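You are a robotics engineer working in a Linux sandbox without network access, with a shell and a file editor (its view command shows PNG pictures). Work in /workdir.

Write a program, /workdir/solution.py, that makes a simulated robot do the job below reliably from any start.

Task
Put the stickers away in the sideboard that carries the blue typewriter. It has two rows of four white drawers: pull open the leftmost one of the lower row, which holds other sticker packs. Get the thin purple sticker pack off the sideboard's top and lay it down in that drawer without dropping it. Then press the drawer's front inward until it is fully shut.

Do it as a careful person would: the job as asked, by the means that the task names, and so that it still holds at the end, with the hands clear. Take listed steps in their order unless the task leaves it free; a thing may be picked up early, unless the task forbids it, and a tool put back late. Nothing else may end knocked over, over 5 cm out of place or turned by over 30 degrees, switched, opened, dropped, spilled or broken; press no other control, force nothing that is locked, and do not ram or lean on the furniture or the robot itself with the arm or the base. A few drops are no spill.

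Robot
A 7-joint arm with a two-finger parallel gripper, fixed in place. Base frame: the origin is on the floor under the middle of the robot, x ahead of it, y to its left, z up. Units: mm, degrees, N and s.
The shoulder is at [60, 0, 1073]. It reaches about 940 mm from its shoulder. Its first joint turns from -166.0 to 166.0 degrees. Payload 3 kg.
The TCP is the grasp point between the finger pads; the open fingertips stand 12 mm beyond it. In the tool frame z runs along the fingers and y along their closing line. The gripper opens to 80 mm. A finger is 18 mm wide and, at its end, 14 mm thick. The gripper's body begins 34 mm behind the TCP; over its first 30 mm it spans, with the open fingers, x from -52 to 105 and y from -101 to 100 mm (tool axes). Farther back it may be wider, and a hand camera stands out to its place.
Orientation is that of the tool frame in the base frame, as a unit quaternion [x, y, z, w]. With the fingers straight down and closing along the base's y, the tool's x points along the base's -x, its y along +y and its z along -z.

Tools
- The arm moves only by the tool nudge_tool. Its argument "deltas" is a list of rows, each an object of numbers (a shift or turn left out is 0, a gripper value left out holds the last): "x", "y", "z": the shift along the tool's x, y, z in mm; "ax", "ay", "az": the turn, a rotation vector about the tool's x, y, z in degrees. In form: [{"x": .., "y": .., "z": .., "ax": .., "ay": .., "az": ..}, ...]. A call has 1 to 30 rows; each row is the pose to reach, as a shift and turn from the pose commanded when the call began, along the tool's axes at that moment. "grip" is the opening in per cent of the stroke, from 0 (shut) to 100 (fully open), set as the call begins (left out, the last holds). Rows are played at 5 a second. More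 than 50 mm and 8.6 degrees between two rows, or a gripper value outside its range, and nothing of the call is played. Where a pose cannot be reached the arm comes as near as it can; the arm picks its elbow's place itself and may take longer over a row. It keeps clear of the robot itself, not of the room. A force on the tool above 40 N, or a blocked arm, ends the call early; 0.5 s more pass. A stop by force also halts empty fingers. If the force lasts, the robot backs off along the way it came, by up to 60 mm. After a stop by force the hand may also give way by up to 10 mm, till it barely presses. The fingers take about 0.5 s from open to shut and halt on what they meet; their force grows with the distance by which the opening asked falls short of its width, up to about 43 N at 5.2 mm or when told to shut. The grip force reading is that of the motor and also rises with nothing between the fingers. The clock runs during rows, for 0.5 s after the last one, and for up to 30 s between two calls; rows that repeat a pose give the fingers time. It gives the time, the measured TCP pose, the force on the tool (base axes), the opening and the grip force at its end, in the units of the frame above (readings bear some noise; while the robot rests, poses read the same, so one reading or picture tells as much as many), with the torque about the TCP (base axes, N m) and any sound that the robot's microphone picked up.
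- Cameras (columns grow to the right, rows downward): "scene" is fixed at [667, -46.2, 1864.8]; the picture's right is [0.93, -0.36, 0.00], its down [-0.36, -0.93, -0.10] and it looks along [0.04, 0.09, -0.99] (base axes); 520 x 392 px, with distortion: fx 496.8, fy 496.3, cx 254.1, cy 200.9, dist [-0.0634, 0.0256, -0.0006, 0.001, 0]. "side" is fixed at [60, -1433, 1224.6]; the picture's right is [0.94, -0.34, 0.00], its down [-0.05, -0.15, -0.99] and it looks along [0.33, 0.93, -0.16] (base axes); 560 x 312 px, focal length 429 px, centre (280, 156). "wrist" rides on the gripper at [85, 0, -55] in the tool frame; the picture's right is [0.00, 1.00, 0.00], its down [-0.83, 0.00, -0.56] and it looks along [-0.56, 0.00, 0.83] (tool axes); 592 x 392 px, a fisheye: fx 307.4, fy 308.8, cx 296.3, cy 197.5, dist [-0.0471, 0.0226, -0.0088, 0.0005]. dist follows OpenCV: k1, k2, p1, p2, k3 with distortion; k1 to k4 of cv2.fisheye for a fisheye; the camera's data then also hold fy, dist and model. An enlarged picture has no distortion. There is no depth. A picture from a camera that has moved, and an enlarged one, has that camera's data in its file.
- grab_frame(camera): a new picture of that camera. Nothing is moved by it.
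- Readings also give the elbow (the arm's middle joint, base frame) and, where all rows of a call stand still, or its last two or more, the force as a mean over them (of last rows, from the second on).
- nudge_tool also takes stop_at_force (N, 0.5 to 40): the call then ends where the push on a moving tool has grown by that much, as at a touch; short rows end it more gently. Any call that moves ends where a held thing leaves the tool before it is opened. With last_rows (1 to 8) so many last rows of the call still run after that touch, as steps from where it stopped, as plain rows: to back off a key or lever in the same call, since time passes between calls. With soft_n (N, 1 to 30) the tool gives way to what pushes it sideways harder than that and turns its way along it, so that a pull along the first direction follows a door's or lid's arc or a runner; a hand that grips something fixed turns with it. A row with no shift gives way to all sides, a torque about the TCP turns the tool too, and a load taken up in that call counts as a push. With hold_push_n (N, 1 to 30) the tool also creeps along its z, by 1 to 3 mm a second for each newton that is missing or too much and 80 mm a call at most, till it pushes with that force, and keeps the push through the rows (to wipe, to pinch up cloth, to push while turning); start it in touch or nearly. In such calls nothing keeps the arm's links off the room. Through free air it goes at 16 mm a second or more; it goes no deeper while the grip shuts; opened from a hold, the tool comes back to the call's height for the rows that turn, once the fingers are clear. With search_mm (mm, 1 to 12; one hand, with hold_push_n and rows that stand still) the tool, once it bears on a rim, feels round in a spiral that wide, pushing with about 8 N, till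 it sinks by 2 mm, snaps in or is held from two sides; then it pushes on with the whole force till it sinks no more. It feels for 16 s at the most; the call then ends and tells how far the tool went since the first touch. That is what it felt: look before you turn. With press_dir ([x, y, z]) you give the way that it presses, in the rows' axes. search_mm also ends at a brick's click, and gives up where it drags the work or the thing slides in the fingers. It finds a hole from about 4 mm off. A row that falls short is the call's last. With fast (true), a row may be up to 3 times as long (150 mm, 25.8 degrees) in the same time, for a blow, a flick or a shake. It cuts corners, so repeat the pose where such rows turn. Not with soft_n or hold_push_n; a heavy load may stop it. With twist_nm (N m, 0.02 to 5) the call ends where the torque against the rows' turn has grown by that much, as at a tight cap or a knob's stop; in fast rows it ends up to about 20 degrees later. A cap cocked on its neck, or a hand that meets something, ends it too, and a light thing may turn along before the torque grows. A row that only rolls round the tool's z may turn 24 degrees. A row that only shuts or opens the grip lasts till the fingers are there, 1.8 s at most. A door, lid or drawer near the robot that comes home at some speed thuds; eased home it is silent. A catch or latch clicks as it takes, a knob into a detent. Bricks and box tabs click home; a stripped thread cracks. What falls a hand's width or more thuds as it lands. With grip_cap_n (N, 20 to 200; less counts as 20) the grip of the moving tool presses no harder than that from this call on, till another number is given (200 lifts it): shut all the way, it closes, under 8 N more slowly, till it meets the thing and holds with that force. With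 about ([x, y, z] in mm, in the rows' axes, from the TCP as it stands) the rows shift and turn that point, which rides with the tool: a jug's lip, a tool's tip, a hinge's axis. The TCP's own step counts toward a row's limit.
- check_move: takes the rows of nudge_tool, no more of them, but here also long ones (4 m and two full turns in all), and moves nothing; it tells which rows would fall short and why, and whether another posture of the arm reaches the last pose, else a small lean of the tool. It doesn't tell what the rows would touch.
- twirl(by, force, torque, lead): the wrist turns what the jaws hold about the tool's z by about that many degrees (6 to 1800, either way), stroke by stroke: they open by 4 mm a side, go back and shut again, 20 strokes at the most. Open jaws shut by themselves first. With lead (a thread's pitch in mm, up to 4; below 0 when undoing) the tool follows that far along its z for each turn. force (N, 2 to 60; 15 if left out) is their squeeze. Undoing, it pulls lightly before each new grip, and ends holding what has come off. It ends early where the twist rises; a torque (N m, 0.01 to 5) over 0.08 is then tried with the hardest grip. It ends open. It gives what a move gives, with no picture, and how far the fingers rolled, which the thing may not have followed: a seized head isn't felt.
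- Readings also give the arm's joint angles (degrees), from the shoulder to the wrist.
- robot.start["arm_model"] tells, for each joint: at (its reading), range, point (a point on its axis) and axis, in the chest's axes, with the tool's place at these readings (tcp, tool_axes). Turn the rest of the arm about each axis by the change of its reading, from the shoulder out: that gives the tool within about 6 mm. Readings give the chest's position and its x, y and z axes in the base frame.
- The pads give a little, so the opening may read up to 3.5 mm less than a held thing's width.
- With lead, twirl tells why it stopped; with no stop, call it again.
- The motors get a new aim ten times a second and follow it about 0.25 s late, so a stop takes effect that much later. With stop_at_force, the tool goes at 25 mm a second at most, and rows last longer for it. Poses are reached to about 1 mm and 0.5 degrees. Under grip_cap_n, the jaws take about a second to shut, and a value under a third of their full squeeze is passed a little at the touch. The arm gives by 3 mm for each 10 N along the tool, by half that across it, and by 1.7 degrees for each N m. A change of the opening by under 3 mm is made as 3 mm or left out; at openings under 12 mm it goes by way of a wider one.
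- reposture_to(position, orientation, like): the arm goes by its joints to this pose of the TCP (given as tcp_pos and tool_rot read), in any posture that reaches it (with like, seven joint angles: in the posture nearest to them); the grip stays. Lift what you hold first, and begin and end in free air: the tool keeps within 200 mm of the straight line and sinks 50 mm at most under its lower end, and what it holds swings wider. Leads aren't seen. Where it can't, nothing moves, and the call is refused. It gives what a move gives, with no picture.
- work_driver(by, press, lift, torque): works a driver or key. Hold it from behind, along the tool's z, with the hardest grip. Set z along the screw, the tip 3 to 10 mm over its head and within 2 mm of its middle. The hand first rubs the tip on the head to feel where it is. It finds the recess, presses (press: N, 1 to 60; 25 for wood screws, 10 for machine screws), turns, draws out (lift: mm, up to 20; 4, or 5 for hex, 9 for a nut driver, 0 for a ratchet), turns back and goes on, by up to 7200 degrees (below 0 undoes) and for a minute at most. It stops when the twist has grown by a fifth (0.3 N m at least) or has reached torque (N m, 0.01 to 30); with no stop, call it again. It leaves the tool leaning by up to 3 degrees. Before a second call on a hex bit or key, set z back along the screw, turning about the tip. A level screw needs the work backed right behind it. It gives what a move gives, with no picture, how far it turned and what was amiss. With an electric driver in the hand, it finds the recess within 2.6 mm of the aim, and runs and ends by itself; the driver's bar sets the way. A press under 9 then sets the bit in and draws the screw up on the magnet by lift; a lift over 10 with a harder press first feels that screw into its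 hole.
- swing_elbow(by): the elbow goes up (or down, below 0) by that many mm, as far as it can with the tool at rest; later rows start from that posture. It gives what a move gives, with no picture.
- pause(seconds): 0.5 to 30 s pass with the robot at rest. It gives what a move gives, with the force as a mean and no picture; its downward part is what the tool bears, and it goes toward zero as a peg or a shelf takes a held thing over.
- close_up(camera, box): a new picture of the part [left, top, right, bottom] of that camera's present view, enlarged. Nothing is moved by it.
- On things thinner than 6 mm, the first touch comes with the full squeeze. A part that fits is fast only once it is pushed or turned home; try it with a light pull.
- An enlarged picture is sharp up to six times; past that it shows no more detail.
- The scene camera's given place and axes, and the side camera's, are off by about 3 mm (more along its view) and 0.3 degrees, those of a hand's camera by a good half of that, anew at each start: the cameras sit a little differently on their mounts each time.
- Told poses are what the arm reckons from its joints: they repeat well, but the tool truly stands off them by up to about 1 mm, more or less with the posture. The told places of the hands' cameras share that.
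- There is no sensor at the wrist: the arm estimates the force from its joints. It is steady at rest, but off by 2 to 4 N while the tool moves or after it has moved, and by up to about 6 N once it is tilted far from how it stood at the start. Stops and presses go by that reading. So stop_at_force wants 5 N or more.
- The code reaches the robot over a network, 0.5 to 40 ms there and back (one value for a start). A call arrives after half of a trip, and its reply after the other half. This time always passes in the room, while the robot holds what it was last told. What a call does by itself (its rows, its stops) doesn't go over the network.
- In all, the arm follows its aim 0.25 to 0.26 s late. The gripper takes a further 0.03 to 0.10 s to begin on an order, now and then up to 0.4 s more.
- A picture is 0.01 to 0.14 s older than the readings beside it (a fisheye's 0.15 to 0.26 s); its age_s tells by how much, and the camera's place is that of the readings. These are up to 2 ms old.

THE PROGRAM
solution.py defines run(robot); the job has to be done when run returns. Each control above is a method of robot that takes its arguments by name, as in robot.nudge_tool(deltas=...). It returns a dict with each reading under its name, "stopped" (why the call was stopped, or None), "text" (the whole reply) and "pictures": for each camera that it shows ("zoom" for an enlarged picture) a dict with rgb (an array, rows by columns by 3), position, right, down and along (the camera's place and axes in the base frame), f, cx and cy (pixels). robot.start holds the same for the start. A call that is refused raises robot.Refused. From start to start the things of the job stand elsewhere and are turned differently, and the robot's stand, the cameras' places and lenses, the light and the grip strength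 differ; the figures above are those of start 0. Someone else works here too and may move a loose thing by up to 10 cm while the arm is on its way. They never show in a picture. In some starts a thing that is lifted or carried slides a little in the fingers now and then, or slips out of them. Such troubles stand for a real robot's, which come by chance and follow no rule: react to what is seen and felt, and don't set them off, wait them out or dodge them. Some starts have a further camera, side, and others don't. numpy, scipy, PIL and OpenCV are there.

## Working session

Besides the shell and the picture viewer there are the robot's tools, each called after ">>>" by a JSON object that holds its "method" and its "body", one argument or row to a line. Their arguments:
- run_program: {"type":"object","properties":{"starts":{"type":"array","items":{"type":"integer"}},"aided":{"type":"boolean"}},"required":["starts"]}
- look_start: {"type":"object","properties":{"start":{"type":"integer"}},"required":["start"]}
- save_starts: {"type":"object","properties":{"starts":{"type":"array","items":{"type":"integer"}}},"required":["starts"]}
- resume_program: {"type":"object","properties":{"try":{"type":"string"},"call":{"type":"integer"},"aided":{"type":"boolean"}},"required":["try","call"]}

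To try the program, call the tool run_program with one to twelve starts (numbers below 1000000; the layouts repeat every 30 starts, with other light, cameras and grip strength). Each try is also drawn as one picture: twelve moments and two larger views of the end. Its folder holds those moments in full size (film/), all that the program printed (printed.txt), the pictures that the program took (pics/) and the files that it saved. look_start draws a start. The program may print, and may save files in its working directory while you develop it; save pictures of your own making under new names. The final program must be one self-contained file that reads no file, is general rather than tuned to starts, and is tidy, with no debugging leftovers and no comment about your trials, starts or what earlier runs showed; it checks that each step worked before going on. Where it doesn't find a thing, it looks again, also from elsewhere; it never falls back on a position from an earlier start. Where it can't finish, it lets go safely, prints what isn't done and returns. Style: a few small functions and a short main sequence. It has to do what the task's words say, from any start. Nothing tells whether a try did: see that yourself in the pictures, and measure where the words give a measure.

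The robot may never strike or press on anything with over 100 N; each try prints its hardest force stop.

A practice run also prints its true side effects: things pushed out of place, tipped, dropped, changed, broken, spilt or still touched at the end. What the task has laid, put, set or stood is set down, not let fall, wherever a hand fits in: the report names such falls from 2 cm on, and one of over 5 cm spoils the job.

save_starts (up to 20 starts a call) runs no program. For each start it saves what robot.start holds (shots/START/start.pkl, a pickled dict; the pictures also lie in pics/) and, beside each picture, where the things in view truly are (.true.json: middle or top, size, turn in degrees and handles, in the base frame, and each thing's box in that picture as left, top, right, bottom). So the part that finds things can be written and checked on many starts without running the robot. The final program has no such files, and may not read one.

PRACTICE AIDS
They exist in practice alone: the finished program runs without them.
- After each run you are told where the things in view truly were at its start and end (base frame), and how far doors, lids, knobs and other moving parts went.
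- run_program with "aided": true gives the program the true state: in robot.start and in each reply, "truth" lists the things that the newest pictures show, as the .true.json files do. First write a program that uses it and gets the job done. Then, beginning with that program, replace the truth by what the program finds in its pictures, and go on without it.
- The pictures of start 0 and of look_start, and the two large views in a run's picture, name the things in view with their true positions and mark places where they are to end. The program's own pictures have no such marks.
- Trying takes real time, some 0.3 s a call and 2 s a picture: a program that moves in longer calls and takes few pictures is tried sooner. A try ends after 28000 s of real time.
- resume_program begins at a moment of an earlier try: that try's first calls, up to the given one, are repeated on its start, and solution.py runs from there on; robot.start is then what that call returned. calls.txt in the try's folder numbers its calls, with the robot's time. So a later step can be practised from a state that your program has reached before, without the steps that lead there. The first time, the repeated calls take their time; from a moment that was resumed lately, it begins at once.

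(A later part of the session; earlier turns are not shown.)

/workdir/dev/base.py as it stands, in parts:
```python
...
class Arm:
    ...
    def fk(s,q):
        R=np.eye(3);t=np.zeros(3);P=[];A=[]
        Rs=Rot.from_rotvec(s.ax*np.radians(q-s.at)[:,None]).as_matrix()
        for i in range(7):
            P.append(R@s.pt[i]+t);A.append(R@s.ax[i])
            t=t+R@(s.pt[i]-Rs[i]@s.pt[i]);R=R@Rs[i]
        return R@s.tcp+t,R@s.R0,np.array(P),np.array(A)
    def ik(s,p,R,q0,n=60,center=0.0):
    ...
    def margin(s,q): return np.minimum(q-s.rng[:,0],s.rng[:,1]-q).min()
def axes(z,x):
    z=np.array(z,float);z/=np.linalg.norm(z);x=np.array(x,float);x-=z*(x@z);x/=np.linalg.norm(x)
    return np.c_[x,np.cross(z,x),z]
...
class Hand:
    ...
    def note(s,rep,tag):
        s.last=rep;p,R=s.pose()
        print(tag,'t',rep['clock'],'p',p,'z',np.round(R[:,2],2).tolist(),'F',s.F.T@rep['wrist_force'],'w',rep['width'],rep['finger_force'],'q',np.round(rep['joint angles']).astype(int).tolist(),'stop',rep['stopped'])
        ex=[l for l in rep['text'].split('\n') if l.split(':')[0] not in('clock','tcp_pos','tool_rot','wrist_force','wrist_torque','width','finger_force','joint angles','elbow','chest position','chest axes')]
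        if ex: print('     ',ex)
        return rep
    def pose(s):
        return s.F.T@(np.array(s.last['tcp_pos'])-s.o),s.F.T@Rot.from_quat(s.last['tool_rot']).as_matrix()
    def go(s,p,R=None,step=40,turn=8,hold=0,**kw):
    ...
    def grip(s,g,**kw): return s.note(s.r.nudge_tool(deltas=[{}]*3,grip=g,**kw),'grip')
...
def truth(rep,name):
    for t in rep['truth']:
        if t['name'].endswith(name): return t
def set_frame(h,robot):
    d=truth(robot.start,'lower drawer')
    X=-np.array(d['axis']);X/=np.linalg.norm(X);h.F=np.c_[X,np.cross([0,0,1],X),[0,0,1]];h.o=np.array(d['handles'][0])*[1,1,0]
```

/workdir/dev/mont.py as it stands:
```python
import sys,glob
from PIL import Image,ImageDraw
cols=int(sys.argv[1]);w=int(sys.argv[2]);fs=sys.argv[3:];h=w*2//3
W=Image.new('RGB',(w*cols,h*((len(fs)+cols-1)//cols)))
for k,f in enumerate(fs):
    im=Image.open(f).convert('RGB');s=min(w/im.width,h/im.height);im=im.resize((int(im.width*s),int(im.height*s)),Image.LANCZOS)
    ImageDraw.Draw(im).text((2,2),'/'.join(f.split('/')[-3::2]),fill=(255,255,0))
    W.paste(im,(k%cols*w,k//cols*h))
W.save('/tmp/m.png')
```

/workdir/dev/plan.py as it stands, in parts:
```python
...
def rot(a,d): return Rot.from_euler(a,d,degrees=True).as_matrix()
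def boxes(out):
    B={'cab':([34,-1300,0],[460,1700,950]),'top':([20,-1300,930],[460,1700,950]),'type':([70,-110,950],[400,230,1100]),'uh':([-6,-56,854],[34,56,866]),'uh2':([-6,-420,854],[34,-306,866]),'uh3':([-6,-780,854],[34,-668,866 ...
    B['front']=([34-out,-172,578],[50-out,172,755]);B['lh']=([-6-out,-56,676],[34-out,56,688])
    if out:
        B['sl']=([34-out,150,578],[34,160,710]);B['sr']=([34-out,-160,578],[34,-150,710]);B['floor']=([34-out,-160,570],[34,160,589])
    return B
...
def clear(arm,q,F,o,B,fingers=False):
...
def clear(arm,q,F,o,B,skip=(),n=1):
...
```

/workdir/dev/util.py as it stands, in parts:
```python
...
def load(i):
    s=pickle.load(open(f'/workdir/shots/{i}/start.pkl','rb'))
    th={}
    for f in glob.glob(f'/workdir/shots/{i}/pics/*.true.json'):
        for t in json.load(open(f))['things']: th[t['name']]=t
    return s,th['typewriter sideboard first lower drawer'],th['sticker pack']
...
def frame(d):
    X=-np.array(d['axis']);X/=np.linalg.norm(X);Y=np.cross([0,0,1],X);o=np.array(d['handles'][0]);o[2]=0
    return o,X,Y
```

```bash
cd /workdir/dev; cat > trans.py <<'E'
from plan import *
import sys
DOWN=axes([0,0,-1],[-1,0,0]);G=axes([1,0,0],[0,1,0]);PR=rot('z',-8)@rot('y',-35)@axes([0,0,-1],[1,0,0])
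for i in [0,4,5,8,10,19,24,26,27,36,40]:
    s,d,pk=load(i);o,X,Y=frame(d);F=np.c_[X,Y,[0,0,1]];arm=Arm(s)
    c=(np.array(pk['centre'])-o)@F;sh=(np.array([60,0,0])-o)@F;gy=sh[1]-220
    print(i,'shoulder',sh,'pack',c)
    q=np.array(s['joint angles'])
    def jump(n,p,R,seed,out):
        global q
        P=o+F@p;q2,e=arm.ik(P,F@R,[np.degrees(np.arctan2(P[1],P[0]-60))+seed[0],*seed[1:]])
        qs=[q+(q2-q)*t for t in np.linspace(0,1,15)];ps=np.array([arm.fk(x)[0] for x in qs])
        u=ps[-1]-ps[0];u/=np.linalg.norm(u);dev=np.linalg.norm(np.cross(ps-ps[0],u),axis=1).max()
        tips=np.array([(arm.fk(x)[0]+arm.fk(x)[1][:,2]*65-o)@F for x in qs])
        r=q2.copy();r[0]-=np.degrees(np.arctan2(P[1],P[0]-60))
        print(f'  {n:7}',r,round(e,1),'m',round(arm.margin(q2)),min(clear(arm,x,F,o,boxes(out)) for x in qs),'dev',round(dev),'sink',round(min(ps[0,2],ps[-1,2])-ps[:,2].min()),'tipX',round(tips[:,0].max()),'tipZ',round(tips[:,2].min()));q=q2
    def lin(n,pts,R,out):
        global q
        m=99;cl=(999,'')
        for p in pts:
            p0=arm.fk(q)[0]
            for t in np.linspace(0,1,6)[1:]:
                q,e=arm.ik(p0+(o+F@p-p0)*t,F@R,q);m=min(m,arm.margin(q) if e<1 else -e)
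                cl=min(cl,clear(arm,q,F,o,boxes(out),skip=('hand-lh','hand-floor')))
        print(f'    {n:7}',q,'m',round(m),cl)
    H=rot('y',15)@G
    jump('look',[-230,-30,1050],rot('y',-15)@DOWN,[0,0,0,120,0,45,25],0)
    jump('pre',[-200,0,830],H,[10,28,0,135,-128,64,-100],0)
    lin('grasp',[[-80,0,690],[0,0,682]],H,0)
    lin('pull',[[-257,0,682]],H,0)
    lin('up',[[-295,0,690],[-295,0,850],[-200,0,1050]],H,257)
    jump('packlook',[c[0]-70,min(c[1],-260),1100],PR,[0,25,0,95,0,30,-172],257)
    lin('press',[[c[0],min(c[1],-225),970],[80,gy,970],[52,gy,970],[52,gy,1000],[-60,gy,1080]],PR,257)
    jump('edgepre',[-70,gy,1010],G,[-35,20,35,135,148,55,-90],257)
    lin('edge',[[-50,gy,953],[5,gy,953],[5,gy,975],[-110,gy,1010]],G,257)
    L=rot('x',22)@DOWN
    jump('above',[-130,45,960],L,[-20,25,25,110,10,40,20],257)
    lin('lay',[[-100,45,780],[-90,45,720],[-75,45,650],[-75,5,624],[-75,25,660],[-90,30,720],[-100,30,780],[-200,0,950]],L,257)
    jump('push',[-300,0,870],H,[15,15,0,148,-118,70,-105],257)
    lin('push',[[-300,0,718],[-250,0,718]],H,257)
E
python3 trans.py > /tmp/t.txt; head -42 /tmp/t.txt; for k in look pre packlook edgepre above push; do grep -E "^  $k " /tmp/t.txt | tail -8 | sed -n '1p;3p;5p;7,8p'; done;  grep -E "^    (up|press|edge|lay) " /tmp/t.txt | sort | cut -c1-100
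```

```text
0 shoulder [-648. -323.    0.] pack [ 152. -411.  952.]
  look    [  1. -10.   1. 137. -13.  42.  46.] 0.0 m 37 (255, 'hand-top') dev 22 sink 0 tipX -213 tipZ 987
  pre     [  12.   28.    1.  136. -127.   65. -103.] 0.0 m 37 (171, 'hand-top') dev 55 sink 0 tipX -133 tipZ 813
    grasp   [  36.   65.   -4.   90. -139.   53. -104.] m 25 (41, 'hand-cab')
    pull    [  51.   52.    5.  128. -126.   78.  -92.] m 26 (84, 'hand-uh')
    up      [  42.   -5.    3.  142. -115.   49. -129.] m 26 (56, 'hand-front')
  packlook [  -0.   18.    1.  104.   -2.   24. -177.] 0.0 m 32 (37, 'hand-type') dev 48 sink 15 tipX 119 tipZ 990
    press   [ -44.    2.   25.  128.   21.   17. -209.] m -5 (18, 'hand-cab')
  edgepre [-41.  13.  35. 135. 146.  57. -78.] 0.0 m 18 (104, 'hand-top') dev 51 sink 26 tipX -5 tipZ 946
    edge    [-65.   7.  35. 143. 144.  61. -76.] m 16 (49, 'hand-top')
  above   [-27.  19.  25. 116.  18.  36.  18.] 0.0 m 58 (76, 'hand-top') dev 48 sink 9 tipX -17 tipZ 897
    lay     [ -1.   8.  35. 133.  28.  31.  10.] m 32 (12, 'hand-front')
  push    [  16.   16.    2.  149. -115.   68. -104.] 0.0 m 25 (102, 'hand-front') dev 67 sink 25 tipX -200 tipZ 792
    push    [  57.   46.   -1.  131. -123.   72.  -92.] m 27 (51, 'hand-front')
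4 shoulder [-665. -416.    0.] pack [ 152. -221.  952.]
  look    [  1.   2.   1. 122. -15.  45.  53.] 0.0 m 52 (199, 'hand-type') dev 20 sink 0 tipX -199 tipZ 987
  pre     [  11.   36.    1.  121. -119.   62. -111.] 0.0 m 45 (172, 'hand-top') dev 44 sink 0 tipX -133 tipZ 813
    grasp   [  85.   75.   -3.   70. -127.   48. -116.] m 24 (41, 'hand-cab')
    pull    [ 101.   56.    4.  113. -119.   72. -101.] m 30 (84, 'hand-uh')
    up      [  94.    7.    3.  127. -108.   53. -135.] m 41 (56, 'hand-front')
  packlook [  12.   24.  -12.   94.  -15.   30. -148.] 0.0 m 61 (21, 'hand-type') dev 33 sink 11 tipX 119 tipZ 997
    press   [   2.    5.   24.  125.   17.   17. -206.] m 3 (3, 'hand-type')
  edgepre [-40.  15.  34. 132. 147.  55. -79.] 0.0 m 17 (103, 'hand-top') dev 51 sink 25 tipX -5 tipZ 947
    edge    [-19.  10.  35. 140. 145.  59. -77.] m 16 (23, 'hand-uh3')
  above   [-21.  30.  21. 100.  12.  38.  29.] 0.0 m 69 (54, 'l7-top') dev 67 sink 4 tipX -3 tipZ 899
    lay     [ 59.  18.  27. 120.  18.  30.  24.] m 25 (12, 'hand-front')
  push    [  15.   24.    1.  133. -109.   67. -112.] 0.0 m 41 (107, 'hand-front') dev 58 sink 29 tipX -200 tipZ 788
    push    [ 106.   51.   -2.  116. -116.   68. -102.] m 42 (51, 'hand-front')
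5 shoulder [-598. -373.    0.] pack [ 152. -468.  952.]
  look    [ -0. -11.   2. 137. -15.  44.  55.] 0.0 m 37 (165, 'hand-type') dev 31 sink 0 tipX -124 tipZ 987
  pre     [  13.   29.    2.  135. -118.   67. -106.] 0.0 m 39 (172, 'hand-top') dev 48 sink 0 tipX -134 tipZ 813
    grasp   [  44.   64.   -5.   93. -131.   56. -105.] m 33 (41, 'hand-cab')
    pull    [  59.   53.    6.  125. -116.   78.  -95.] m 34 (84, 'hand-uh')
    up      [  50.   -4.    5.  141. -106.   56. -132.] m 29 (56, 'hand-front')
  packlook [  -1.   10.    1.  115.   -1.   20. -180.] 0.0 m 29 (43, 'hand-type') dev 61 sink 29 tipX 119 tipZ 973
    press   [ -11.   -6.  -10.  136.   24.   17. -209.] m -42 (18, 'hand-cab')
  edgepre [-44.   6.  36. 144. 144.  62. -75.] 0.0 m 20 (102, 'hand-top') dev 54 sink 35 tipX -5 tipZ 935
    edge    [-70.  -0.  35. 151. 142.  66. -72.] m 18 (49, 'hand-top')
  above   [-26.  17.  25. 119.  19.  32.  24.] 0.0 m 55 (57, 'hand-top') dev 58 sink 14 tipX -11 tipZ 892
    lay     [  7.   6.  35. 136.  29.  27.  16.] m 34 (12, 'hand-front')
  push    [  17.   18.    3.  145. -104.   71. -107.] 0.0 m 29 (107, 'hand-front') dev 63 sink 29 tipX -200 tipZ 789
    push    [  66.   46.   -1.  128. -113.   72.  -95.] m 31 (51, 'hand-front')
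  look    [  1.  -3.   1. 130. -12.  42.  42.] 0.0 m 44 (220, 'hand-type') dev 30 sink 0 tipX -187 tipZ 987
  look    [  1.   3.   1. 122. -13.  44.  45.] 0.0 m 52 (255, 'hand-top') dev 27 sink 0 tipX -213 tipZ 987
  look    [ -1. -23.   3. 149. -11.  42.  43.] 0.0 m 25 (255, 'hand-top') dev 16 sink 0 tipX -213 tipZ 987
  look    [  1.   2.   1. 122. -15.  45.  53.] 0.0 m 52 (255, 'hand-top') dev 23 sink 0 tipX -213 tipZ 987
  look    [  1.   3.   1. 122. -13.  44.  45.] 0.0 m 52 (255, 'hand-top') dev 26 sink 0 tipX -213 tipZ 987
  pre     [  10.   31.   -0.  130. -131.   61. -105.] 0.0 m 33 (171, 'hand-top') dev 54 sink 0 tipX -133 tipZ 813
  pre     [  10.   35.   -0.  122. -127.   59. -109.] 0.0 m 37 (170, 'hand-top') dev 49 sink 0 tipX -133 tipZ 813
  pre     [  14.   23.    2.  148. -128.   70.  -98.] 0.0 m 26 (169, 'hand-uh') dev 63 sink 0 tipX -133 tipZ 813
  pre     [  11.   36.    1.  121. -119.   62. -111.] 0.0 m 45 (172, 'hand-top') dev 44 sink 0 tipX -133 tipZ 813
  pre     [  10.   35.   -0.  122. -128.   59. -109.] 0.0 m 36 (170, 'hand-top') dev 49 sink 0 tipX -133 tipZ 813
  packlook [  -1.   27.    1.   90.   -2.   28. -178.] 0.0 m 31 (36, 'hand-type') dev 45 sink 5 tipX 119 tipZ 1002
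  packlook [   8.   31.   -8.   83.  -10.   33. -156.] 0.0 m 53 (16, 'hand-type') dev 25 sink 1 tipX 119 tipZ 1011
  packlook [  -7.   12.    7.  112.    7.   22. -192.] 0.0 m 17 (31, 'hand-type') dev 60 sink 14 tipX 119 tipZ 989
  packlook [   9.   11.   -9.  112.  -15.   23. -154.] 0.0 m 55 (72, 'hand-type') dev 40 sink 19 tipX 63 tipZ 988
  packlook [  -0.   30.    1.   85.   -2.   30. -177.] 0.0 m 32 (44, 'hand-type') dev 49 sink 6 tipX 119 tipZ 1001
  edgepre [-38.  20.  34. 126. 148.  52. -81.] 0.0 m 16 (102, 'hand-top') dev 47 sink 23 tipX -5 tipZ 949
  edgepre [-37.  22.  33. 122. 148.  50. -82.] 0.0 m 16 (101, 'hand-top') dev 45 sink 20 tipX -5 tipZ 953
  edgepre [-44.   6.  36. 144. 144.  62. -75.] 0.0 m 20 (102, 'hand-top') dev 54 sink 36 tipX -5 tipZ 935
  edgepre [-40.  15.  34. 132. 147.  55. -79.] 0.0 m 17 (103, 'hand-top') dev 51 sink 24 tipX -5 tipZ 948
  edgepre [-37.  22.  33. 122. 148.  50. -82.] 0.0 m 16 (101, 'hand-top') dev 45 sink 21 tipX -5 tipZ 952
  above   [-25.  26.  24. 106.  14.  40.  19.] 0.0 m 68 (77, 'l7-top') dev 50 sink 3 tipX -15 tipZ 900
  above   [-22.  32.  22.  97.  11.  42.  23.] 0.0 m 67 (67, 'l7-top') dev 61 sink 1 tipX -8 tipZ 900
  above   [-32.   9.  29. 130.  27.  34.  10.] 0.0 m 44 (76, 'hand-top') dev 43 sink 14 tipX -21 tipZ 893
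  above   [-21.  30.  21. 100.  12.  38.  29.] 0.0 m 69 (54, 'l7-top') dev 67 sink 4 tipX -3 tipZ 899
  above   [-22.  32.  22.  97.  11.  42.  23.] 0.0 m 67 (68, 'l7-top') dev 60 sink 1 tipX -8 tipZ 900
  push    [  14.   18.    0.  144. -121.   65. -105.] 0.0 m 30 (98, 'hand-front') dev 66 sink 24 tipX -200 tipZ 793
  push    [  14.   23.   -0.  136. -118.   64. -109.] 0.0 m 38 (100, 'hand-front') dev 60 sink 24 tipX -200 tipZ 792
  push    [  18.   10.    4.  160. -112.   71. -100.] 0.0 m 14 (101, 'hand-front') dev 77 sink 18 tipX -200 tipZ 801
  push    [  15.   24.    1.  133. -109.   67. -112.] 0.0 m 41 (107, 'hand-front') dev 58 sink 29 tipX -200 tipZ 788
  push    [  14.   23.   -0.  137. -118.   64. -109.] 0.0 m 37 (100, 'hand-front') dev 61 sink 24 tipX -200 tipZ 793
    edge    [-109.   10.   35.  140.  145.   59.  -77.] m 16 (49, 'hand-top')
    edge    [-14.  17.  34. 130. 147.  54. -80.] m 15 (49, 'hand-top')
    edge    [-14.  17.  34. 130. 147.  54. -80.] m 15 (49, 'hand-top')
    edge    [-14.  17.  34. 130. 147.  54. -80.] m 15 (49, 'hand-top')
    edge    [-19.  10.  35. 139. 145.  59. -77.] m 16 (23, 'hand-uh3')
    edge    [-19.  10.  35. 140. 145.  59. -77.] m 16 (23, 'hand-uh3')
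    edge    [-61.  14.  34. 134. 146.  56. -79.] m 16 (49, 'hand-top')
    edge    [-65.   7.  35. 143. 144.  61. -76.] m 16 (49, 'hand-top')
    edge    [-65.   7.  35. 143. 145.  61. -76.] m 16 (49, 'hand-top')
    edge    [-70.  -0.  35. 151. 142.  66. -72.] m 18 (47, 'hand-uh2')
    edge    [-70.  -0.  35. 151. 142.  66. -72.] m 18 (49, 'hand-top')
    lay     [  0.  15.  31. 125.  21.  33.  12.] m 27 (12, 'hand-front')
    lay     [  7.   6.  35. 136.  29.  27.  16.] m 34 (12, 'hand-front')
    lay     [ -1.   8.  35. 133.  28.  31.  10.] m 32 (12, 'hand-front')
    lay     [ -1.   8.  35. 133.  28.  31.  10.] m 32 (12, 'hand-front')
    lay     [ -9.  -4.  41. 145.  41.  33.  -2.] m 29 (12, 'hand-front')
    lay     [ 51.  20.  28. 117.  17.  34.  18.] m 21 (12, 'hand-front')
    lay     [ 51.  20.  28. 117.  17.  34.  18.] m 21 (12, 'hand-front')
    lay     [ 51.  20.  28. 117.  17.  34.  18.] m 21 (12, 'hand-front')
    lay     [ 59.  18.  27. 120.  18.  30.  24.] m 25 (12, 'hand-front')
    lay     [ 59.  18.  27. 120.  18.  30.  24.] m 25 (12, 'hand-front')
    lay     [-52.   7.  36. 134.  29.  33.   5.] m 32 (12, 'hand-front')
    press   [   2.    5.   24.  125.   17.   17. -206.] m 3 (3, 'hand-type')
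    press   [  -1.    5.   27.  125.   16.   17. -206.] m 3 (18, 'hand-top')
    press   [  11.   12.   16.  115.   10.   19. -200.] m 9 (3, 'hand-type')
    press   [  13.   12.   14.  115.   11.   19. -200.] m 9 (18, 'hand-cab')
    press   [  13.   12.   14.  115.   11.   19. -200.] m 9 (18, 'hand-cab')
    press   [ -11.   -6.  -10.  136.   24.   17. -209.] m -42 (18, 'hand-cab')
    press   [ -11.   -6.  -11.  136.   24.   17. -209.] m -42 (18, 'hand-cab')
    press   [ -34.   10.   16.  118.   13.   18. -202.] m 7 (18, 'hand-cab')
    press   [ -44.    2.   25.  128.   21.   17. -209.] m -5 (18, 'hand-cab')
    press   [ -52.    2.   32.  128.   20.   17. -209.] m -3 (20, 'hand-top')
    press   [ -85.    5.   21.  125.   17.   17. -207.] m 2 (18, 'hand-cab')
    up      [  -8.   -7.    1.  144. -122.   45. -127.] m 22 (56, 'hand-front')
    up      [  40.    1.    1.  135. -119.   46. -129.] m 31 (56, 'hand-front')
    up      [  40.  -17.    5.  154. -115.   48. -128.] m 14 (56, 'hand-front')
    up      [  42.   -5.    3.  142. -115.   49. -129.] m 26 (56, 'hand-front')
    up      [  42.   -5.    3.  142. -115.   49. -129.] m 26 (56, 'hand-front')
    up      [  50.   -4.    5.  141. -106.   56. -132.] m 29 (56, 'hand-front')
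    up      [  87.    7.    0.  127. -115.   47. -132.] m 37 (56, 'hand-front')
    up      [  87.    7.    0.  127. -115.   47. -132.] m 37 (56, 'hand-front')
    up      [  87.    7.    0.  127. -116.   46. -132.] m 37 (56, 'hand-front')
    up      [  94.    7.    3.  127. -108.   53. -135.] m 41 (56, 'hand-front')
    up      [  94.    7.    3.  127. -108.   53. -135.] m 41 (56, 'hand-front')
```

```bash
cd /workdir; cat > dev/aid1.py <<'E'
def packs(h,robot,cam='wrist'):
    rep=robot.grab_frame(camera=cam);out=None
    for t in rep['truth']:
        if t['name']=='sticker pack':
            c=h.F.T@(np.array(t['centre'])-h.o);yaw=t['yaw']-np.degrees(np.arctan2(h.F[1,0],h.F[0,0]))
            print('PACK',c,round(yaw,1),t['tilt'])
            if c[2]>900: out=c,yaw
    return out
def jump(h,p,R,seed):
    P=h.o+h.F@p
    like=[float(np.degrees(np.arctan2(P[1],P[0]-60))+seed[0]),*seed[1:]]
    return h.note(h.r.reposture_to(position=P.tolist(),orientation=Rot.from_matrix(h.F@R).as_quat().tolist(),like=like),'jump '+str(np.array(p)))
DOWN=axes([0,0,-1],[-1,0,0]);G=axes([1,0,0],[0,1,0]);PR=rot('y',-35)@axes([0,0,-1],[1,0,0]);H=rot('y',15)@G
def run(robot):
    h=Hand(robot);set_frame(h,robot)
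    sh=h.F.T@(np.array([60,0,0])-h.o);gy=sh[1]-220
    jump(h,[-230,-30,1050],rot('y',-15)@DOWN,[0,0,0,125,-14,44,48]);robot.grab_frame(camera='wrist')
    jump(h,[-200,0,830],H,[12,30,0,132,-126,64,-104]);robot.grab_frame(camera='wrist')
    h.go([-80,0,690],H,grip=50,hold=2);robot.grab_frame(camera='wrist')
    h.go([2,0,682],H,step=15,hold=1);h.grip(0)
    h.go([-254,0,682],H,step=12,hold=2);robot.grab_frame(camera='wrist')
    h.grip(50)
    h.go([-300,0,690],H,step=20,hold=1);h.go([-300,0,850],H,hold=1);h.go([-200,0,1080],H,hold=1,grip=100)
    c=h.F.T@(np.array(truth(robot.start,'sticker pack')['centre'])-h.o)
    R=rot('z',-12)@PR
    jump(h,[c[0]-90,min(c[1],-260),1130],R,[0,20,0,100,0,28,-170])
    c,yaw=packs(h,robot)
    R0=rot('z',-12+yaw)@PR;off=np.array([-10,min(0,-233-c[1]),0])
    p=c+off
    h.go([p[0],p[1],1010],R0,grip=50 if off[1]>-20 else 0,hold=2);packs(h,robot)
    h.go([p[0],p[1],978],R0,step=15,hold=1)
    h.go([p[0],p[1],962],R0,step=3,stop_at_force=5);packs(h,robot)
    z=h.pose()[0][2];dn=lambda:(h.pose()[1].T@[0,0,-1]).tolist()
    h.note(robot.nudge_tool(deltas=[{}]*3,hold_push_n=7,press_dir=dn()),'press')
    h.go(np.array([80,gy,h.pose()[0][2]])+rot('z',-yaw)@off,R,step=10,turn=2,hold_push_n=7,press_dir=dn())
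    h.go(h.pose()[0]+[0,0,30],step=15,hold=1)
    h.go([20,gy,1110],R,grip=100,hold=2)
    c,yaw=packs(h,robot)
    R0=rot('z',-12+yaw)@PR;off=np.array([22,0,0]);p=c+off
    h.go([p[0],p[1],978],R0,grip=50,hold=2)
    h.go([p[0],p[1],962],R0,step=3,stop_at_force=5);packs(h,robot)
    h.note(robot.nudge_tool(deltas=[{}]*3,hold_push_n=7,press_dir=dn()),'press')
    h.go(np.array([30,gy,h.pose()[0][2]])+rot('z',-yaw)@off,R,step=6,turn=2,hold_push_n=7,press_dir=dn())
    h.go(h.pose()[0]+[0,0,30],step=15,hold=1)
    h.go([-25,gy,1110],R,grip=100,hold=2)
    c,yaw=packs(h,robot)
    jump(h,[-70,c[1],1020],G,[-40,14,35,133,146,56,-79]);packs(h,robot)
    h.go([-45,c[1],953],G,grip=40,hold=2);packs(h,robot)
    h.go([4,c[1],953],G,step=8,hold=2);packs(h,robot);robot.grab_frame(camera='side')
    h.grip(0);packs(h,robot)
    h.go([4,c[1],975],G,step=8,hold=1);packs(h,robot,'scene')
    h.go([-110,c[1],1010],G,step=25,hold=1);packs(h,robot)
    a=22;L=rot('x',a)@DOWN
    jump(h,[-130,45,960],L,[-25,24,24,108,15,38,22]);packs(h,robot);robot.grab_frame(camera='side')
    h.go([-98,45,780],L,step=30);h.go([-90,45,720],L,step=20);h.go([-75,45,668],L,step=15,hold=1)
    h.go([-75,45,635],L,step=3,stop_at_force=5);packs(h,robot);robot.grab_frame(camera='side');robot.grab_frame(camera='scene')
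    p=h.pose()[0]
    h.go(p+[0,0,0],L,grip=25,hold=2);packs(h,robot)
    h.go(p+[0,-6,0],L,grip=50,step=3,hold=1);packs(h,robot)
    h.go(p+[0,-24,-8],L,step=4,hold=1);packs(h,robot)
    h.go([-75,p[1]-36,624],L,step=4,hold=1);packs(h,robot);robot.grab_frame(camera='side')
    h.go([-75,p[1]-48,624],L,step=3,hold=1);packs(h,robot)
    h.go([-75,25,665],L,step=15);h.go([-90,30,720],L,step=20);h.go([-98,30,780],L,step=30,grip=100,hold=2);packs(h,robot)
    h.go([-200,0,950],L)
    jump(h,[-300,0,870],H,[15,18,0,144,-115,67,-105]);robot.grab_frame(camera='wrist')
    h.go([-300,0,718],H,grip=0,hold=1);h.go([-255,0,718],H,step=20,hold=1)
    h.go([5,0,718],H,step=12,hold=1)
    h.go([30,0,718],H,step=3,stop_at_force=12)
    h.go([-80,0,690],H,grip=50,hold=2);robot.grab_frame(camera='wrist')
E
cat dev/base.py dev/aid1.py | sed "s/        if ex: print/        ex=[l for l in ex if not l.startswith(('joints allow','stopped in'))]\n        if ex: print/" > solution.py
```

```text
(no output)
```

>>> {"method": "run_program", "body": {
  "starts": [1],
  "aided": true
}}

```text
start 1: the program ran to its end; ended at 103 s after 81 calls; force stops 1, the hardest at 47 N; side effects: unit b drawer1b is still touched; picture: runs/005_start1/film.png
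truly, at the start (base frame, mm): typewriter sideboard first lower drawer middle [860.0, 323.0, 635.0], slid to 0.0 (shut 0.0, open 260.0); sticker pack middle [860.0, -152.0, 952.0], turned -5.0 degrees
truly, at the end (base frame, mm): typewriter sideboard first lower drawer middle [798.0, 323.0, 635.0], slid to 61.5 (shut 0.0, open 260.0); typewriter sideboard first lower drawer top [839.0, 323.0, 584.0], turned -90.0 degrees; sticker pack middle [829.0, 325.0, 587.0], turned -89.0 degrees; typewriter sideboard first upper drawer middle [860.0, 323.0, 813.0], slid to 0.0 (shut 0.0, open 260.0); sticker pack middle [828.0, 225.0, 587.0], turned -88.0 degrees; space bar middle [791.0, 360.0, 984.0], slid to -0.0 (shut 0.0, open 8.0); letter n key middle [810.0, 326.0, 992.0], slid to -0.0 (shut 0.0, open 9.0); letter m key middle [810.0, 304.0, 992.0], slid to -0.0 (shut 0.0, open 9.0); letter b key middle [810.0, 349.0, 992.0], slid to -0.0 (shut 0.0, open 9.0); letter v key middle [810.0, 371.0, 992.0], slid to -0.0 (shut 0.0, open 9.0); letter c key middle [810.0, 394.0, 992.0], slid to -0.0 (shut 0.0, open 9.0); letter x key middle [810.0, 416.0, 992.0], slid to -0.0 (shut 0.0, open 9.0); letter j key middle [831.0, 315.0, 1001.0], slid to -0.0 (shut 0.0, open 9.0); letter h key middle [831.0, 337.0, 1001.0], slid to -0.0 (shut 0.0, open 9.0); letter k key middle [831.0, 292.0, 1001.0], slid to -0.0 (shut 0.0, open 9.0); letter g key middle [831.0, 360.0, 1001.0], slid to -0.0 (shut 0.0, open 9.0)
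truly, parts that move: typewriter sideboard first lower drawer slides from 0 (shut) to 260 (open) mm: 0 at the start, 0 to 250.6 on the way, 61.5 at the end; space bar slides from 0 (shut) to 8 (open) mm: -0 at the start, -0 to -0 on the way, -0 at the end; letter m key slides from 0 (shut) to 9 (open) mm: -0 at the start, -0 to -0 on the way, -0 at the end; letter n key slides from 0 (shut) to 9 (open) mm: -0 at the start, -0 to -0 on the way, -0 at the end; letter b key slides from 0 (shut) to 9 (open) mm: -0 at the start, -0 to -0 on the way, -0 at the end; letter v key slides from 0 (shut) to 9 (open) mm: -0 at the start, -0 to -0 on the way, -0 at the end; letter c key slides from 0 (shut) to 9 (open) mm: -0 at the start, -0 to -0 on the way, -0 at the end; letter k key slides from 0 (shut) to 9 (open) mm: -0 at the start, -0 to -0 on the way, -0 at the end
K [-70. -98. 587.] -88.0 0
go [-75.    9.6 624. ] t 79.0 p [-75.    9.5 624.1] z [-0.0, 0.38, -0.93] F [0.  0.7 0.9] w 40.0 0.0 q [12, 66, 18, 93, 18, 16, 1] stop None
PACK [-75.  61. 592.] 90.0 0
PACK [-69.   2. 587.] -89.0 0
PACK [-70.  98. 587.] -91.0 0
PACK [-70. -98. 587.] -88.0 0
go [-75.   -2.4 624. ] t 80.7 p [-75.5  -2.3 624.4] z [0.01, 0.37, -0.93] F [0.  0.8 0.3] w 40.0 0.1 q [11, 66, 18, 94, 18, 15, 0] stop None
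PACK [-75.  61. 592.] 90.0 0
PACK [-69.   2. 587.] -89.0 0
PACK [-70. -98. 587.] -88.0 0
PACK [-70.  98. 587.] -91.0 0
go [-75  25 665] t 82.0 p [-74.7  24.8 664. ] z [-0.0, 0.38, -0.93] F [ 0.1 -0.3  0.3] w 40.0 0.1 q [14, 61, 17, 96, 19, 17, 4] stop None
go [-90  30 720] t 83.3 p [-90.2  29.4 720.5] z [0.0, 0.37, -0.93] F [-0.3  0.8 -0.1] w 40.0 0.0 q [14, 52, 18, 104, 20, 18, 6] stop None
go [-98  30 780] t 84.8 p [-98.   30.4 780. ] z [-0.0, 0.37, -0.93] F [ 0.2 -0.1  0.7] w 80.0 0.0 q [13, 43, 19, 109, 20, 21, 8] stop None
      ['mean force: [0.25, 0.11, 0.71]']
PACK [-75.  61. 592.] 90.0 0
PACK [-69.   2. 587.] -89.0 0
PACK [-70.  98. 587.] -91.0 0
PACK [-70. -98. 587.] -88.0 0
go [-200    0  950] t 86.6 p [-200.1    0.4  949.5] z [-0.0, 0.37, -0.93] F [0.5 0.6 0.1] w 80.0 0.1 q [8, 8, 26, 133, 30, 31, 8] stop None
jump [-300    0  870] t 90.7 p [-299.9    0.   870. ] z [0.97, 0.0, -0.26] F [-0.9 -1.7  2.6] w 80.0 0.1 q [56, 16, 4, 149, -116, 69, -105] stop None
go [-300    0  718] t 92.3 p [-300.1    0.3  718.3] z [0.97, -0.0, -0.25] F [-1.5 -0.7  1.5] w 0.0 21.0 q [60, 45, 2, 135, -118, 76, -91] stop None
go [-255    0  718] t 93.6 p [-254.5   -0.2  718.2] z [0.97, 0.0, -0.26] F [-0.2 -0.5  2.8] w 0.0 22.0 q [57, 45, -1, 132, -123, 72, -92] stop None
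go [  5   0 718] t 98.7 p [  1.1  -0.1 717.9] z [0.97, -0.0, -0.26] F [-10.3  -1.8   4.3] w 0.0 21.0 q [41, 60, -9, 93, -136, 49, -102] stop None
go [ 30   0 718] t 101.2 p [ 19.4   0.3 718.2] z [0.97, -0.0, -0.26] F [-6.7 -1.3  4.4] w 0.0 21.5 q [40, 62, -10, 89, -136, 47, -104] stop stopped in row 10: the force on the tool changed by as much as was asked; the commanded pose now lies on the row's line, as far along as the tool got
      ['heard: thud']
go [-80   0 690] t 102.5 p [-51.3  -1.5 716.5] z [0.98, 0.0, -0.22] F [-1.6 -1.   8.4] w 32.8 0.1 q [46, 57, -10, 104, -135, 57, -97] stop stopped in row 4: the force on the tool passed its limit at 47 N (the readings are from after the stop); the commanded pose is now the measured one
      ['stops so far: 1, the hardest at 47 N']
```

```bash
cd /workdir; grep -v " 587\.\]" runs/005_start1/printed.txt | sed 's/ z \[[^]]*\]//; s/stopped in row \([0-9]*\):.*/STOP\1/' | grep -v "mean force" | head -75 | cut -c1-150;  ls runs/005_start1/pics/*.png | sed 's/.*\///' | tr '\n' ' '; python3 dev/mont.py 4 480 $(ls runs/005_start1/pics/*.png | grep -v 000_ | sed -n '1p;5p;7p;10,29p')
```

```text
jump [-230  -30 1050] t 2.1 p [-230.5  -29.7 1049.8] F [0.7 0.5 0.1] w 80.0 0.1 q [38, -10, -1, 137, -14, 42, 46] stop None
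jump [-200    0  830] t 6.4 p [-200.4   -0.5  829.6] F [-0.9 -1.5  2. ] w 80.0 0.0 q [50, 28, -1, 136, -127, 64, -103] stop None
go [-80   0 690] t 8.4 p [-79.6   0.9 690.7] F [-1.  -1.2  0.6] w 40.0 0.0 q [42, 58, -4, 106, -136, 61, -99] stop None
go [  2   0 682] t 10.3 p [  2.    0.1 681.9] F [-0.4 -1.7  1.1] w 40.0 0.1 q [37, 66, -6, 89, -138, 52, -103] stop None
grip t 12.4 p [  1.8   0.1 681.4] F [-1.3 -1.6  1.5] w 11.8 28.7 q [37, 66, -6, 89, -138, 52, -103] stop None
go [-254    0  682] t 17.7 p [-248.9    0.1  681.4] F [ 7.5  0.7 -4. ] w 11.8 29.2 q [52, 52, 3, 127, -126, 77, -92] stop None
grip t 20.3 p [-249.1    0.   680.2] F [-1.5 -1.3  1.4] w 39.8 0.1 q [52, 52, 3, 127, -126, 77, -92] stop None
go [-300    0  690] t 21.6 p [-304.7   -0.3  692.8] F [-0.6 -1.6  0.7] w 39.8 0.1 q [55, 49, 6, 133, -120, 80, -91] stop None
go [-300    0  850] t 23.1 p [-299.2   -0.4  850.1] F [-2.1  0.1  2.1] w 39.8 0.1 q [53, 20, 7, 148, -116, 71, -102] stop None
go [-200    0 1080] t 25.4 p [-200.5    0.4 1080.7] F [-1.4 -1.3  0.9] w 79.8 0.0 q [44, -8, 1, 142, -112, 47, -134] stop None
jump [  62. -475. 1130.] t 28.7 p [  62.  -475.  1129.6] F [ 0.6 -0.3  0.3] w 79.8 0.0 q [-18, 14, 6, 104, -3, 27, -178] stop None
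PACK [ 152. -475.  952.] -5.0 0
go [ 142. -475. 1010.] t 30.4 p [ 142.6 -474.4 1010.3] F [0.8 0.5 0.3] w 39.8 0.0 q [-12, 36, 1, 89, -11, 21, -165] stop None
PACK [ 152. -475.  952.] -5.0 0
go [ 142. -475.  978.] t 31.8 p [ 142.3 -475.6  978.3] F [ 0.7 -0.9 -0.1] w 39.8 0.0 q [-11, 38, 0, 90, -12, 17, -164] stop None
go [ 142. -475.  962.] t 33.6 p [ 141.8 -475.9  970.5] F [-0.3 -0.1  1.2] w 39.8 0.0 q [-12, 39, 0, 89, -12, 17, -164] stop STOP6
PACK [ 152. -475.  952.] -5.0 0
press t 34.7 p [ 141.8 -475.7  970.5] F [ 0.9 -1.1  5. ] w 39.8 0.0 q [-12, 39, 0, 90, -12, 16, -164] stop None
go [  70.  -543.9  970.5] t 37.2 p [  71.3 -542.9  970.2] F [0.1 0.  7.3] w 40.0 0.5 q [-30, 31, 13, 104, -9, 11, -181] stop None
go [  71.3 -542.9 1000.2] t 38.4 p [  71.1 -544.3  996.4] F [-1.1 -0.1 -0.2] w 39.8 0.1 q [-31, 29, 14, 104, -9, 14, -181] stop None
go [  20. -543. 1110.] t 40.1 p [  19.  -542.7 1109.9] F [-0.8 -0.8  0.2] w 79.8 0.1 q [-39, 12, 21, 111, -1, 23, -186] stop None
PACK [  80. -541.  952.] 0.0 0
go [ 102. -541.  978.] t 41.9 p [ 102.8 -540.7  978.1] F [-0.9 -0.5  0.3] w 39.8 0.1 q [-28, 35, 13, 96, -10, 14, -179] stop None
go [ 102. -541.  962.] t 43.5 p [ 101.8 -540.7  970.5] F [-1.4 -1.5  0.8] w 39.8 0.1 q [-28, 36, 12, 96, -10, 14, -179] stop STOP6
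PACK [  81. -541.  952.] 0.0 0
press t 44.7 p [ 101.8 -540.8  970.4] F [-1.8 -1.6  6.2] w 39.8 0.1 q [-28, 36, 12, 97, -11, 13, -178] stop None
go [  52.  -543.   970.4] t 47.0 p [  53.4 -542.8  970.4] F [0.7 0.1 6.3] w 39.8 0.3 q [-31, 29, 14, 109, -11, 8, -179] stop None
go [  53.4 -542.8 1000.4] t 48.4 p [  52.2 -542.6  996.8] F [-0.3 -0.7  0.3] w 39.8 0.1 q [-33, 26, 16, 108, -10, 12, -179] stop None
go [ -25. -543. 1110.] t 50.1 p [ -24.6 -544.  1110.4] F [-1.4 -1.1 -0.2] w 79.8 0.1 q [-47, 5, 28, 120, 7, 21, -194] stop None
PACK [  32. -543.  952.] 0.0 0
jump [ -70. -543. 1020.] t 54.1 p [ -70.1 -543.  1019.6] F [-0.8 -0.9  2.8] w 79.8 0.1 q [-59, 11, 32, 136, 147, 57, -76] stop None
PACK [  32. -543.  952.] 0.0 0
go [ -45. -543.  953.] t 55.5 p [ -44.9 -542.8  953.2] F [-1.1 -2.3  0.9] w 32.5 0.0 q [-56, 24, 29, 130, 146, 60, -85] stop None
PACK [  32. -543.  952.] 0.0 0
go [   4. -543.  953.] t 57.8 p [   3.6 -543.1  952.7] F [-1.  -0.2  1.8] w 32.5 0.0 q [-53, 30, 30, 120, 148, 55, -86] stop None
PACK [  32. -543.  952.] 0.0 0
grip t 59.2 p [   3.5 -543.1  952.8] F [-0.9 -0.5  1.8] w 5.0 29.2 q [-53, 30, 30, 120, 148, 55, -86] stop None
PACK [  32. -543.  953.] 0.0 0
go [   4. -543.  975.] t 60.6 p [   4.3 -543.   974.7] F [-2.  -0.2  1.9] w 5.0 29.1 q [-53, 27, 30, 121, 148, 53, -84] stop None
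PACK [  33. -543.  974.] 0.0 0
go [-110. -543. 1010.] t 62.4 p [-109.6 -542.5 1010.6] F [-1.1 -1.2  2.5] w 5.0 29.2 q [-59, 6, 29, 143, 145, 61, -75] stop None
PACK [ -81. -543. 1010.] -1.0 0
jump [-130   45  960] t 66.0 p [-130.2   45.5  960.1] F [0.  0.5 0.1] w 5.0 28.7 q [15, 19, 19, 116, 22, 36, 15] stop None
PACK [-130.   56.  933.] 89.0 68
go [-98  45 780] t 68.0 p [-97.9  44.1 780.3] F [-0.5 -0.6  0.8] w 5.0 28.8 q [16, 43, 17, 107, 20, 22, 9] stop None
go [-90  45 720] t 69.3 p [-90.1  45.1 719.7] F [0.1 1.2 0. ] w 5.0 29.3 q [16, 52, 17, 102, 20, 19, 7] stop None
go [-75  45 668] t 70.9 p [-75.4  44.9 667.9] F [0.3 1.1 0.5] w 5.0 28.9 q [16, 61, 17, 94, 19, 18, 5] stop None
go [-75  45 635] t 72.7 p [-74.5  45.6 653.9] F [ 0.1 -0.1  2. ] w 5.0 29.1 q [16, 64, 16, 92, 19, 18, 5] stop STOP7
PACK [-75.  56. 627.] 90.0 68
go [-74.5  45.6 653.9] t 74.0 p [-75.   45.  653.8] F [0.4 0.4 0.1] w 20.0 0.0 q [17, 63, 16, 92, 19, 17, 6] stop None
PACK [-75.  54. 625.] 90.0 59
go [-74.5  39.6 653.9] t 75.1 p [-74.1  40.  653.5] F [0.3 0.6 1.3] w 40.0 0.1 q [16, 63, 16, 92, 19, 17, 5] stop None
PACK [-75.  61. 593.] 90.0 2
go [-74.5  21.6 645.9] t 76.9 p [-74.5  21.4 646.5] F [0.6 0.4 0. ] w 40.0 0.1 q [14, 64, 17, 94, 19, 17, 3] stop None
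PACK [-75.  61. 592.] 90.0 0
go [-75.    9.6 624. ] t 79.0 p [-75.    9.5 624.1] F [0.  0.7 0.9] w 40.0 0.0 q [12, 66, 18, 93, 18, 16, 1] stop None
PACK [-75.  61. 592.] 90.0 0
go [-75.   -2.4 624. ] t 80.7 p [-75.5  -2.3 624.4] F [0.  0.8 0.3] w 40.0 0.1 q [11, 66, 18, 94, 18, 15, 0] stop None
PACK [-75.  61. 592.] 90.0 0
go [-75  25 665] t 82.0 p [-74.7  24.8 664. ] F [ 0.1 -0.3  0.3] w 40.0 0.1 q [14, 61, 17, 96, 19, 17, 4] stop None
go [-90  30 720] t 83.3 p [-90.2  29.4 720.5] F [-0.3  0.8 -0.1] w 40.0 0.0 q [14, 52, 18, 104, 20, 18, 6] stop None
go [-98  30 780] t 84.8 p [-98.   30.4 780. ] F [ 0.2 -0.1  0.7] w 80.0 0.0 q [13, 43, 19, 109, 20, 21, 8] stop None
PACK [-75.  61. 592.] 90.0 0
go [-200    0  950] t 86.6 p [-200.1    0.4  949.5] F [0.5 0.6 0.1] w 80.0 0.1 q [8, 8, 26, 133, 30, 31, 8] stop None
jump [-300    0  870] t 90.7 p [-299.9    0.   870. ] F [-0.9 -1.7  2.6] w 80.0 0.1 q [56, 16, 4, 149, -116, 69, -105] stop None
go [-300    0  718] t 92.3 p [-300.1    0.3  718.3] F [-1.5 -0.7  1.5] w 0.0 21.0 q [60, 45, 2, 135, -118, 76, -91] stop None
go [-255    0  718] t 93.6 p [-254.5   -0.2  718.2] F [-0.2 -0.5  2.8] w 0.0 22.0 q [57, 45, -1, 132, -123, 72, -92] stop None
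go [  5   0 718] t 98.7 p [  1.1  -0.1 717.9] F [-10.3  -1.8   4.3] w 0.0 21.0 q [41, 60, -9, 93, -136, 49, -102] stop None
go [ 30   0 718] t 101.2 p [ 19.4   0.3 718.2] F [-6.7 -1.3  4.4] w 0.0 21.5 q [40, 62, -10, 89, -136, 47, -104] stop STOP10
      ['heard: thud']
go [-80   0 690] t 102.5 p [-51.3  -1.5 716.5] F [-1.6 -1.   8.4] w 32.8 0.1 q [46, 57, -10, 104, -135, 57, -97] stop STOP4
      ['stops so far: 1, the hardest at 47 N']
000_scene.png 000_side.png 000_wrist.png 002_wrist.png 005_wrist.png 007_wrist.png 013_wrist.png 021_wrist.png 023_wrist.png 026_wrist.png 033_wrist.png 036_wrist.png 042_wrist.png 045_wrist.png 047_wrist.png 049_wrist.png 050_side.png 053_wrist.png 055_scene.png 057_wrist.png 060_wrist.png 061_side.png 067_wrist.png 068_side.png 069_scene.png 071_wrist.png 073_wrist.png 075_wrist.png 078_wrist.png 079_side.png 081_wrist.png 086_wrist.png 090_wrist.png 097_wrist.png 
```

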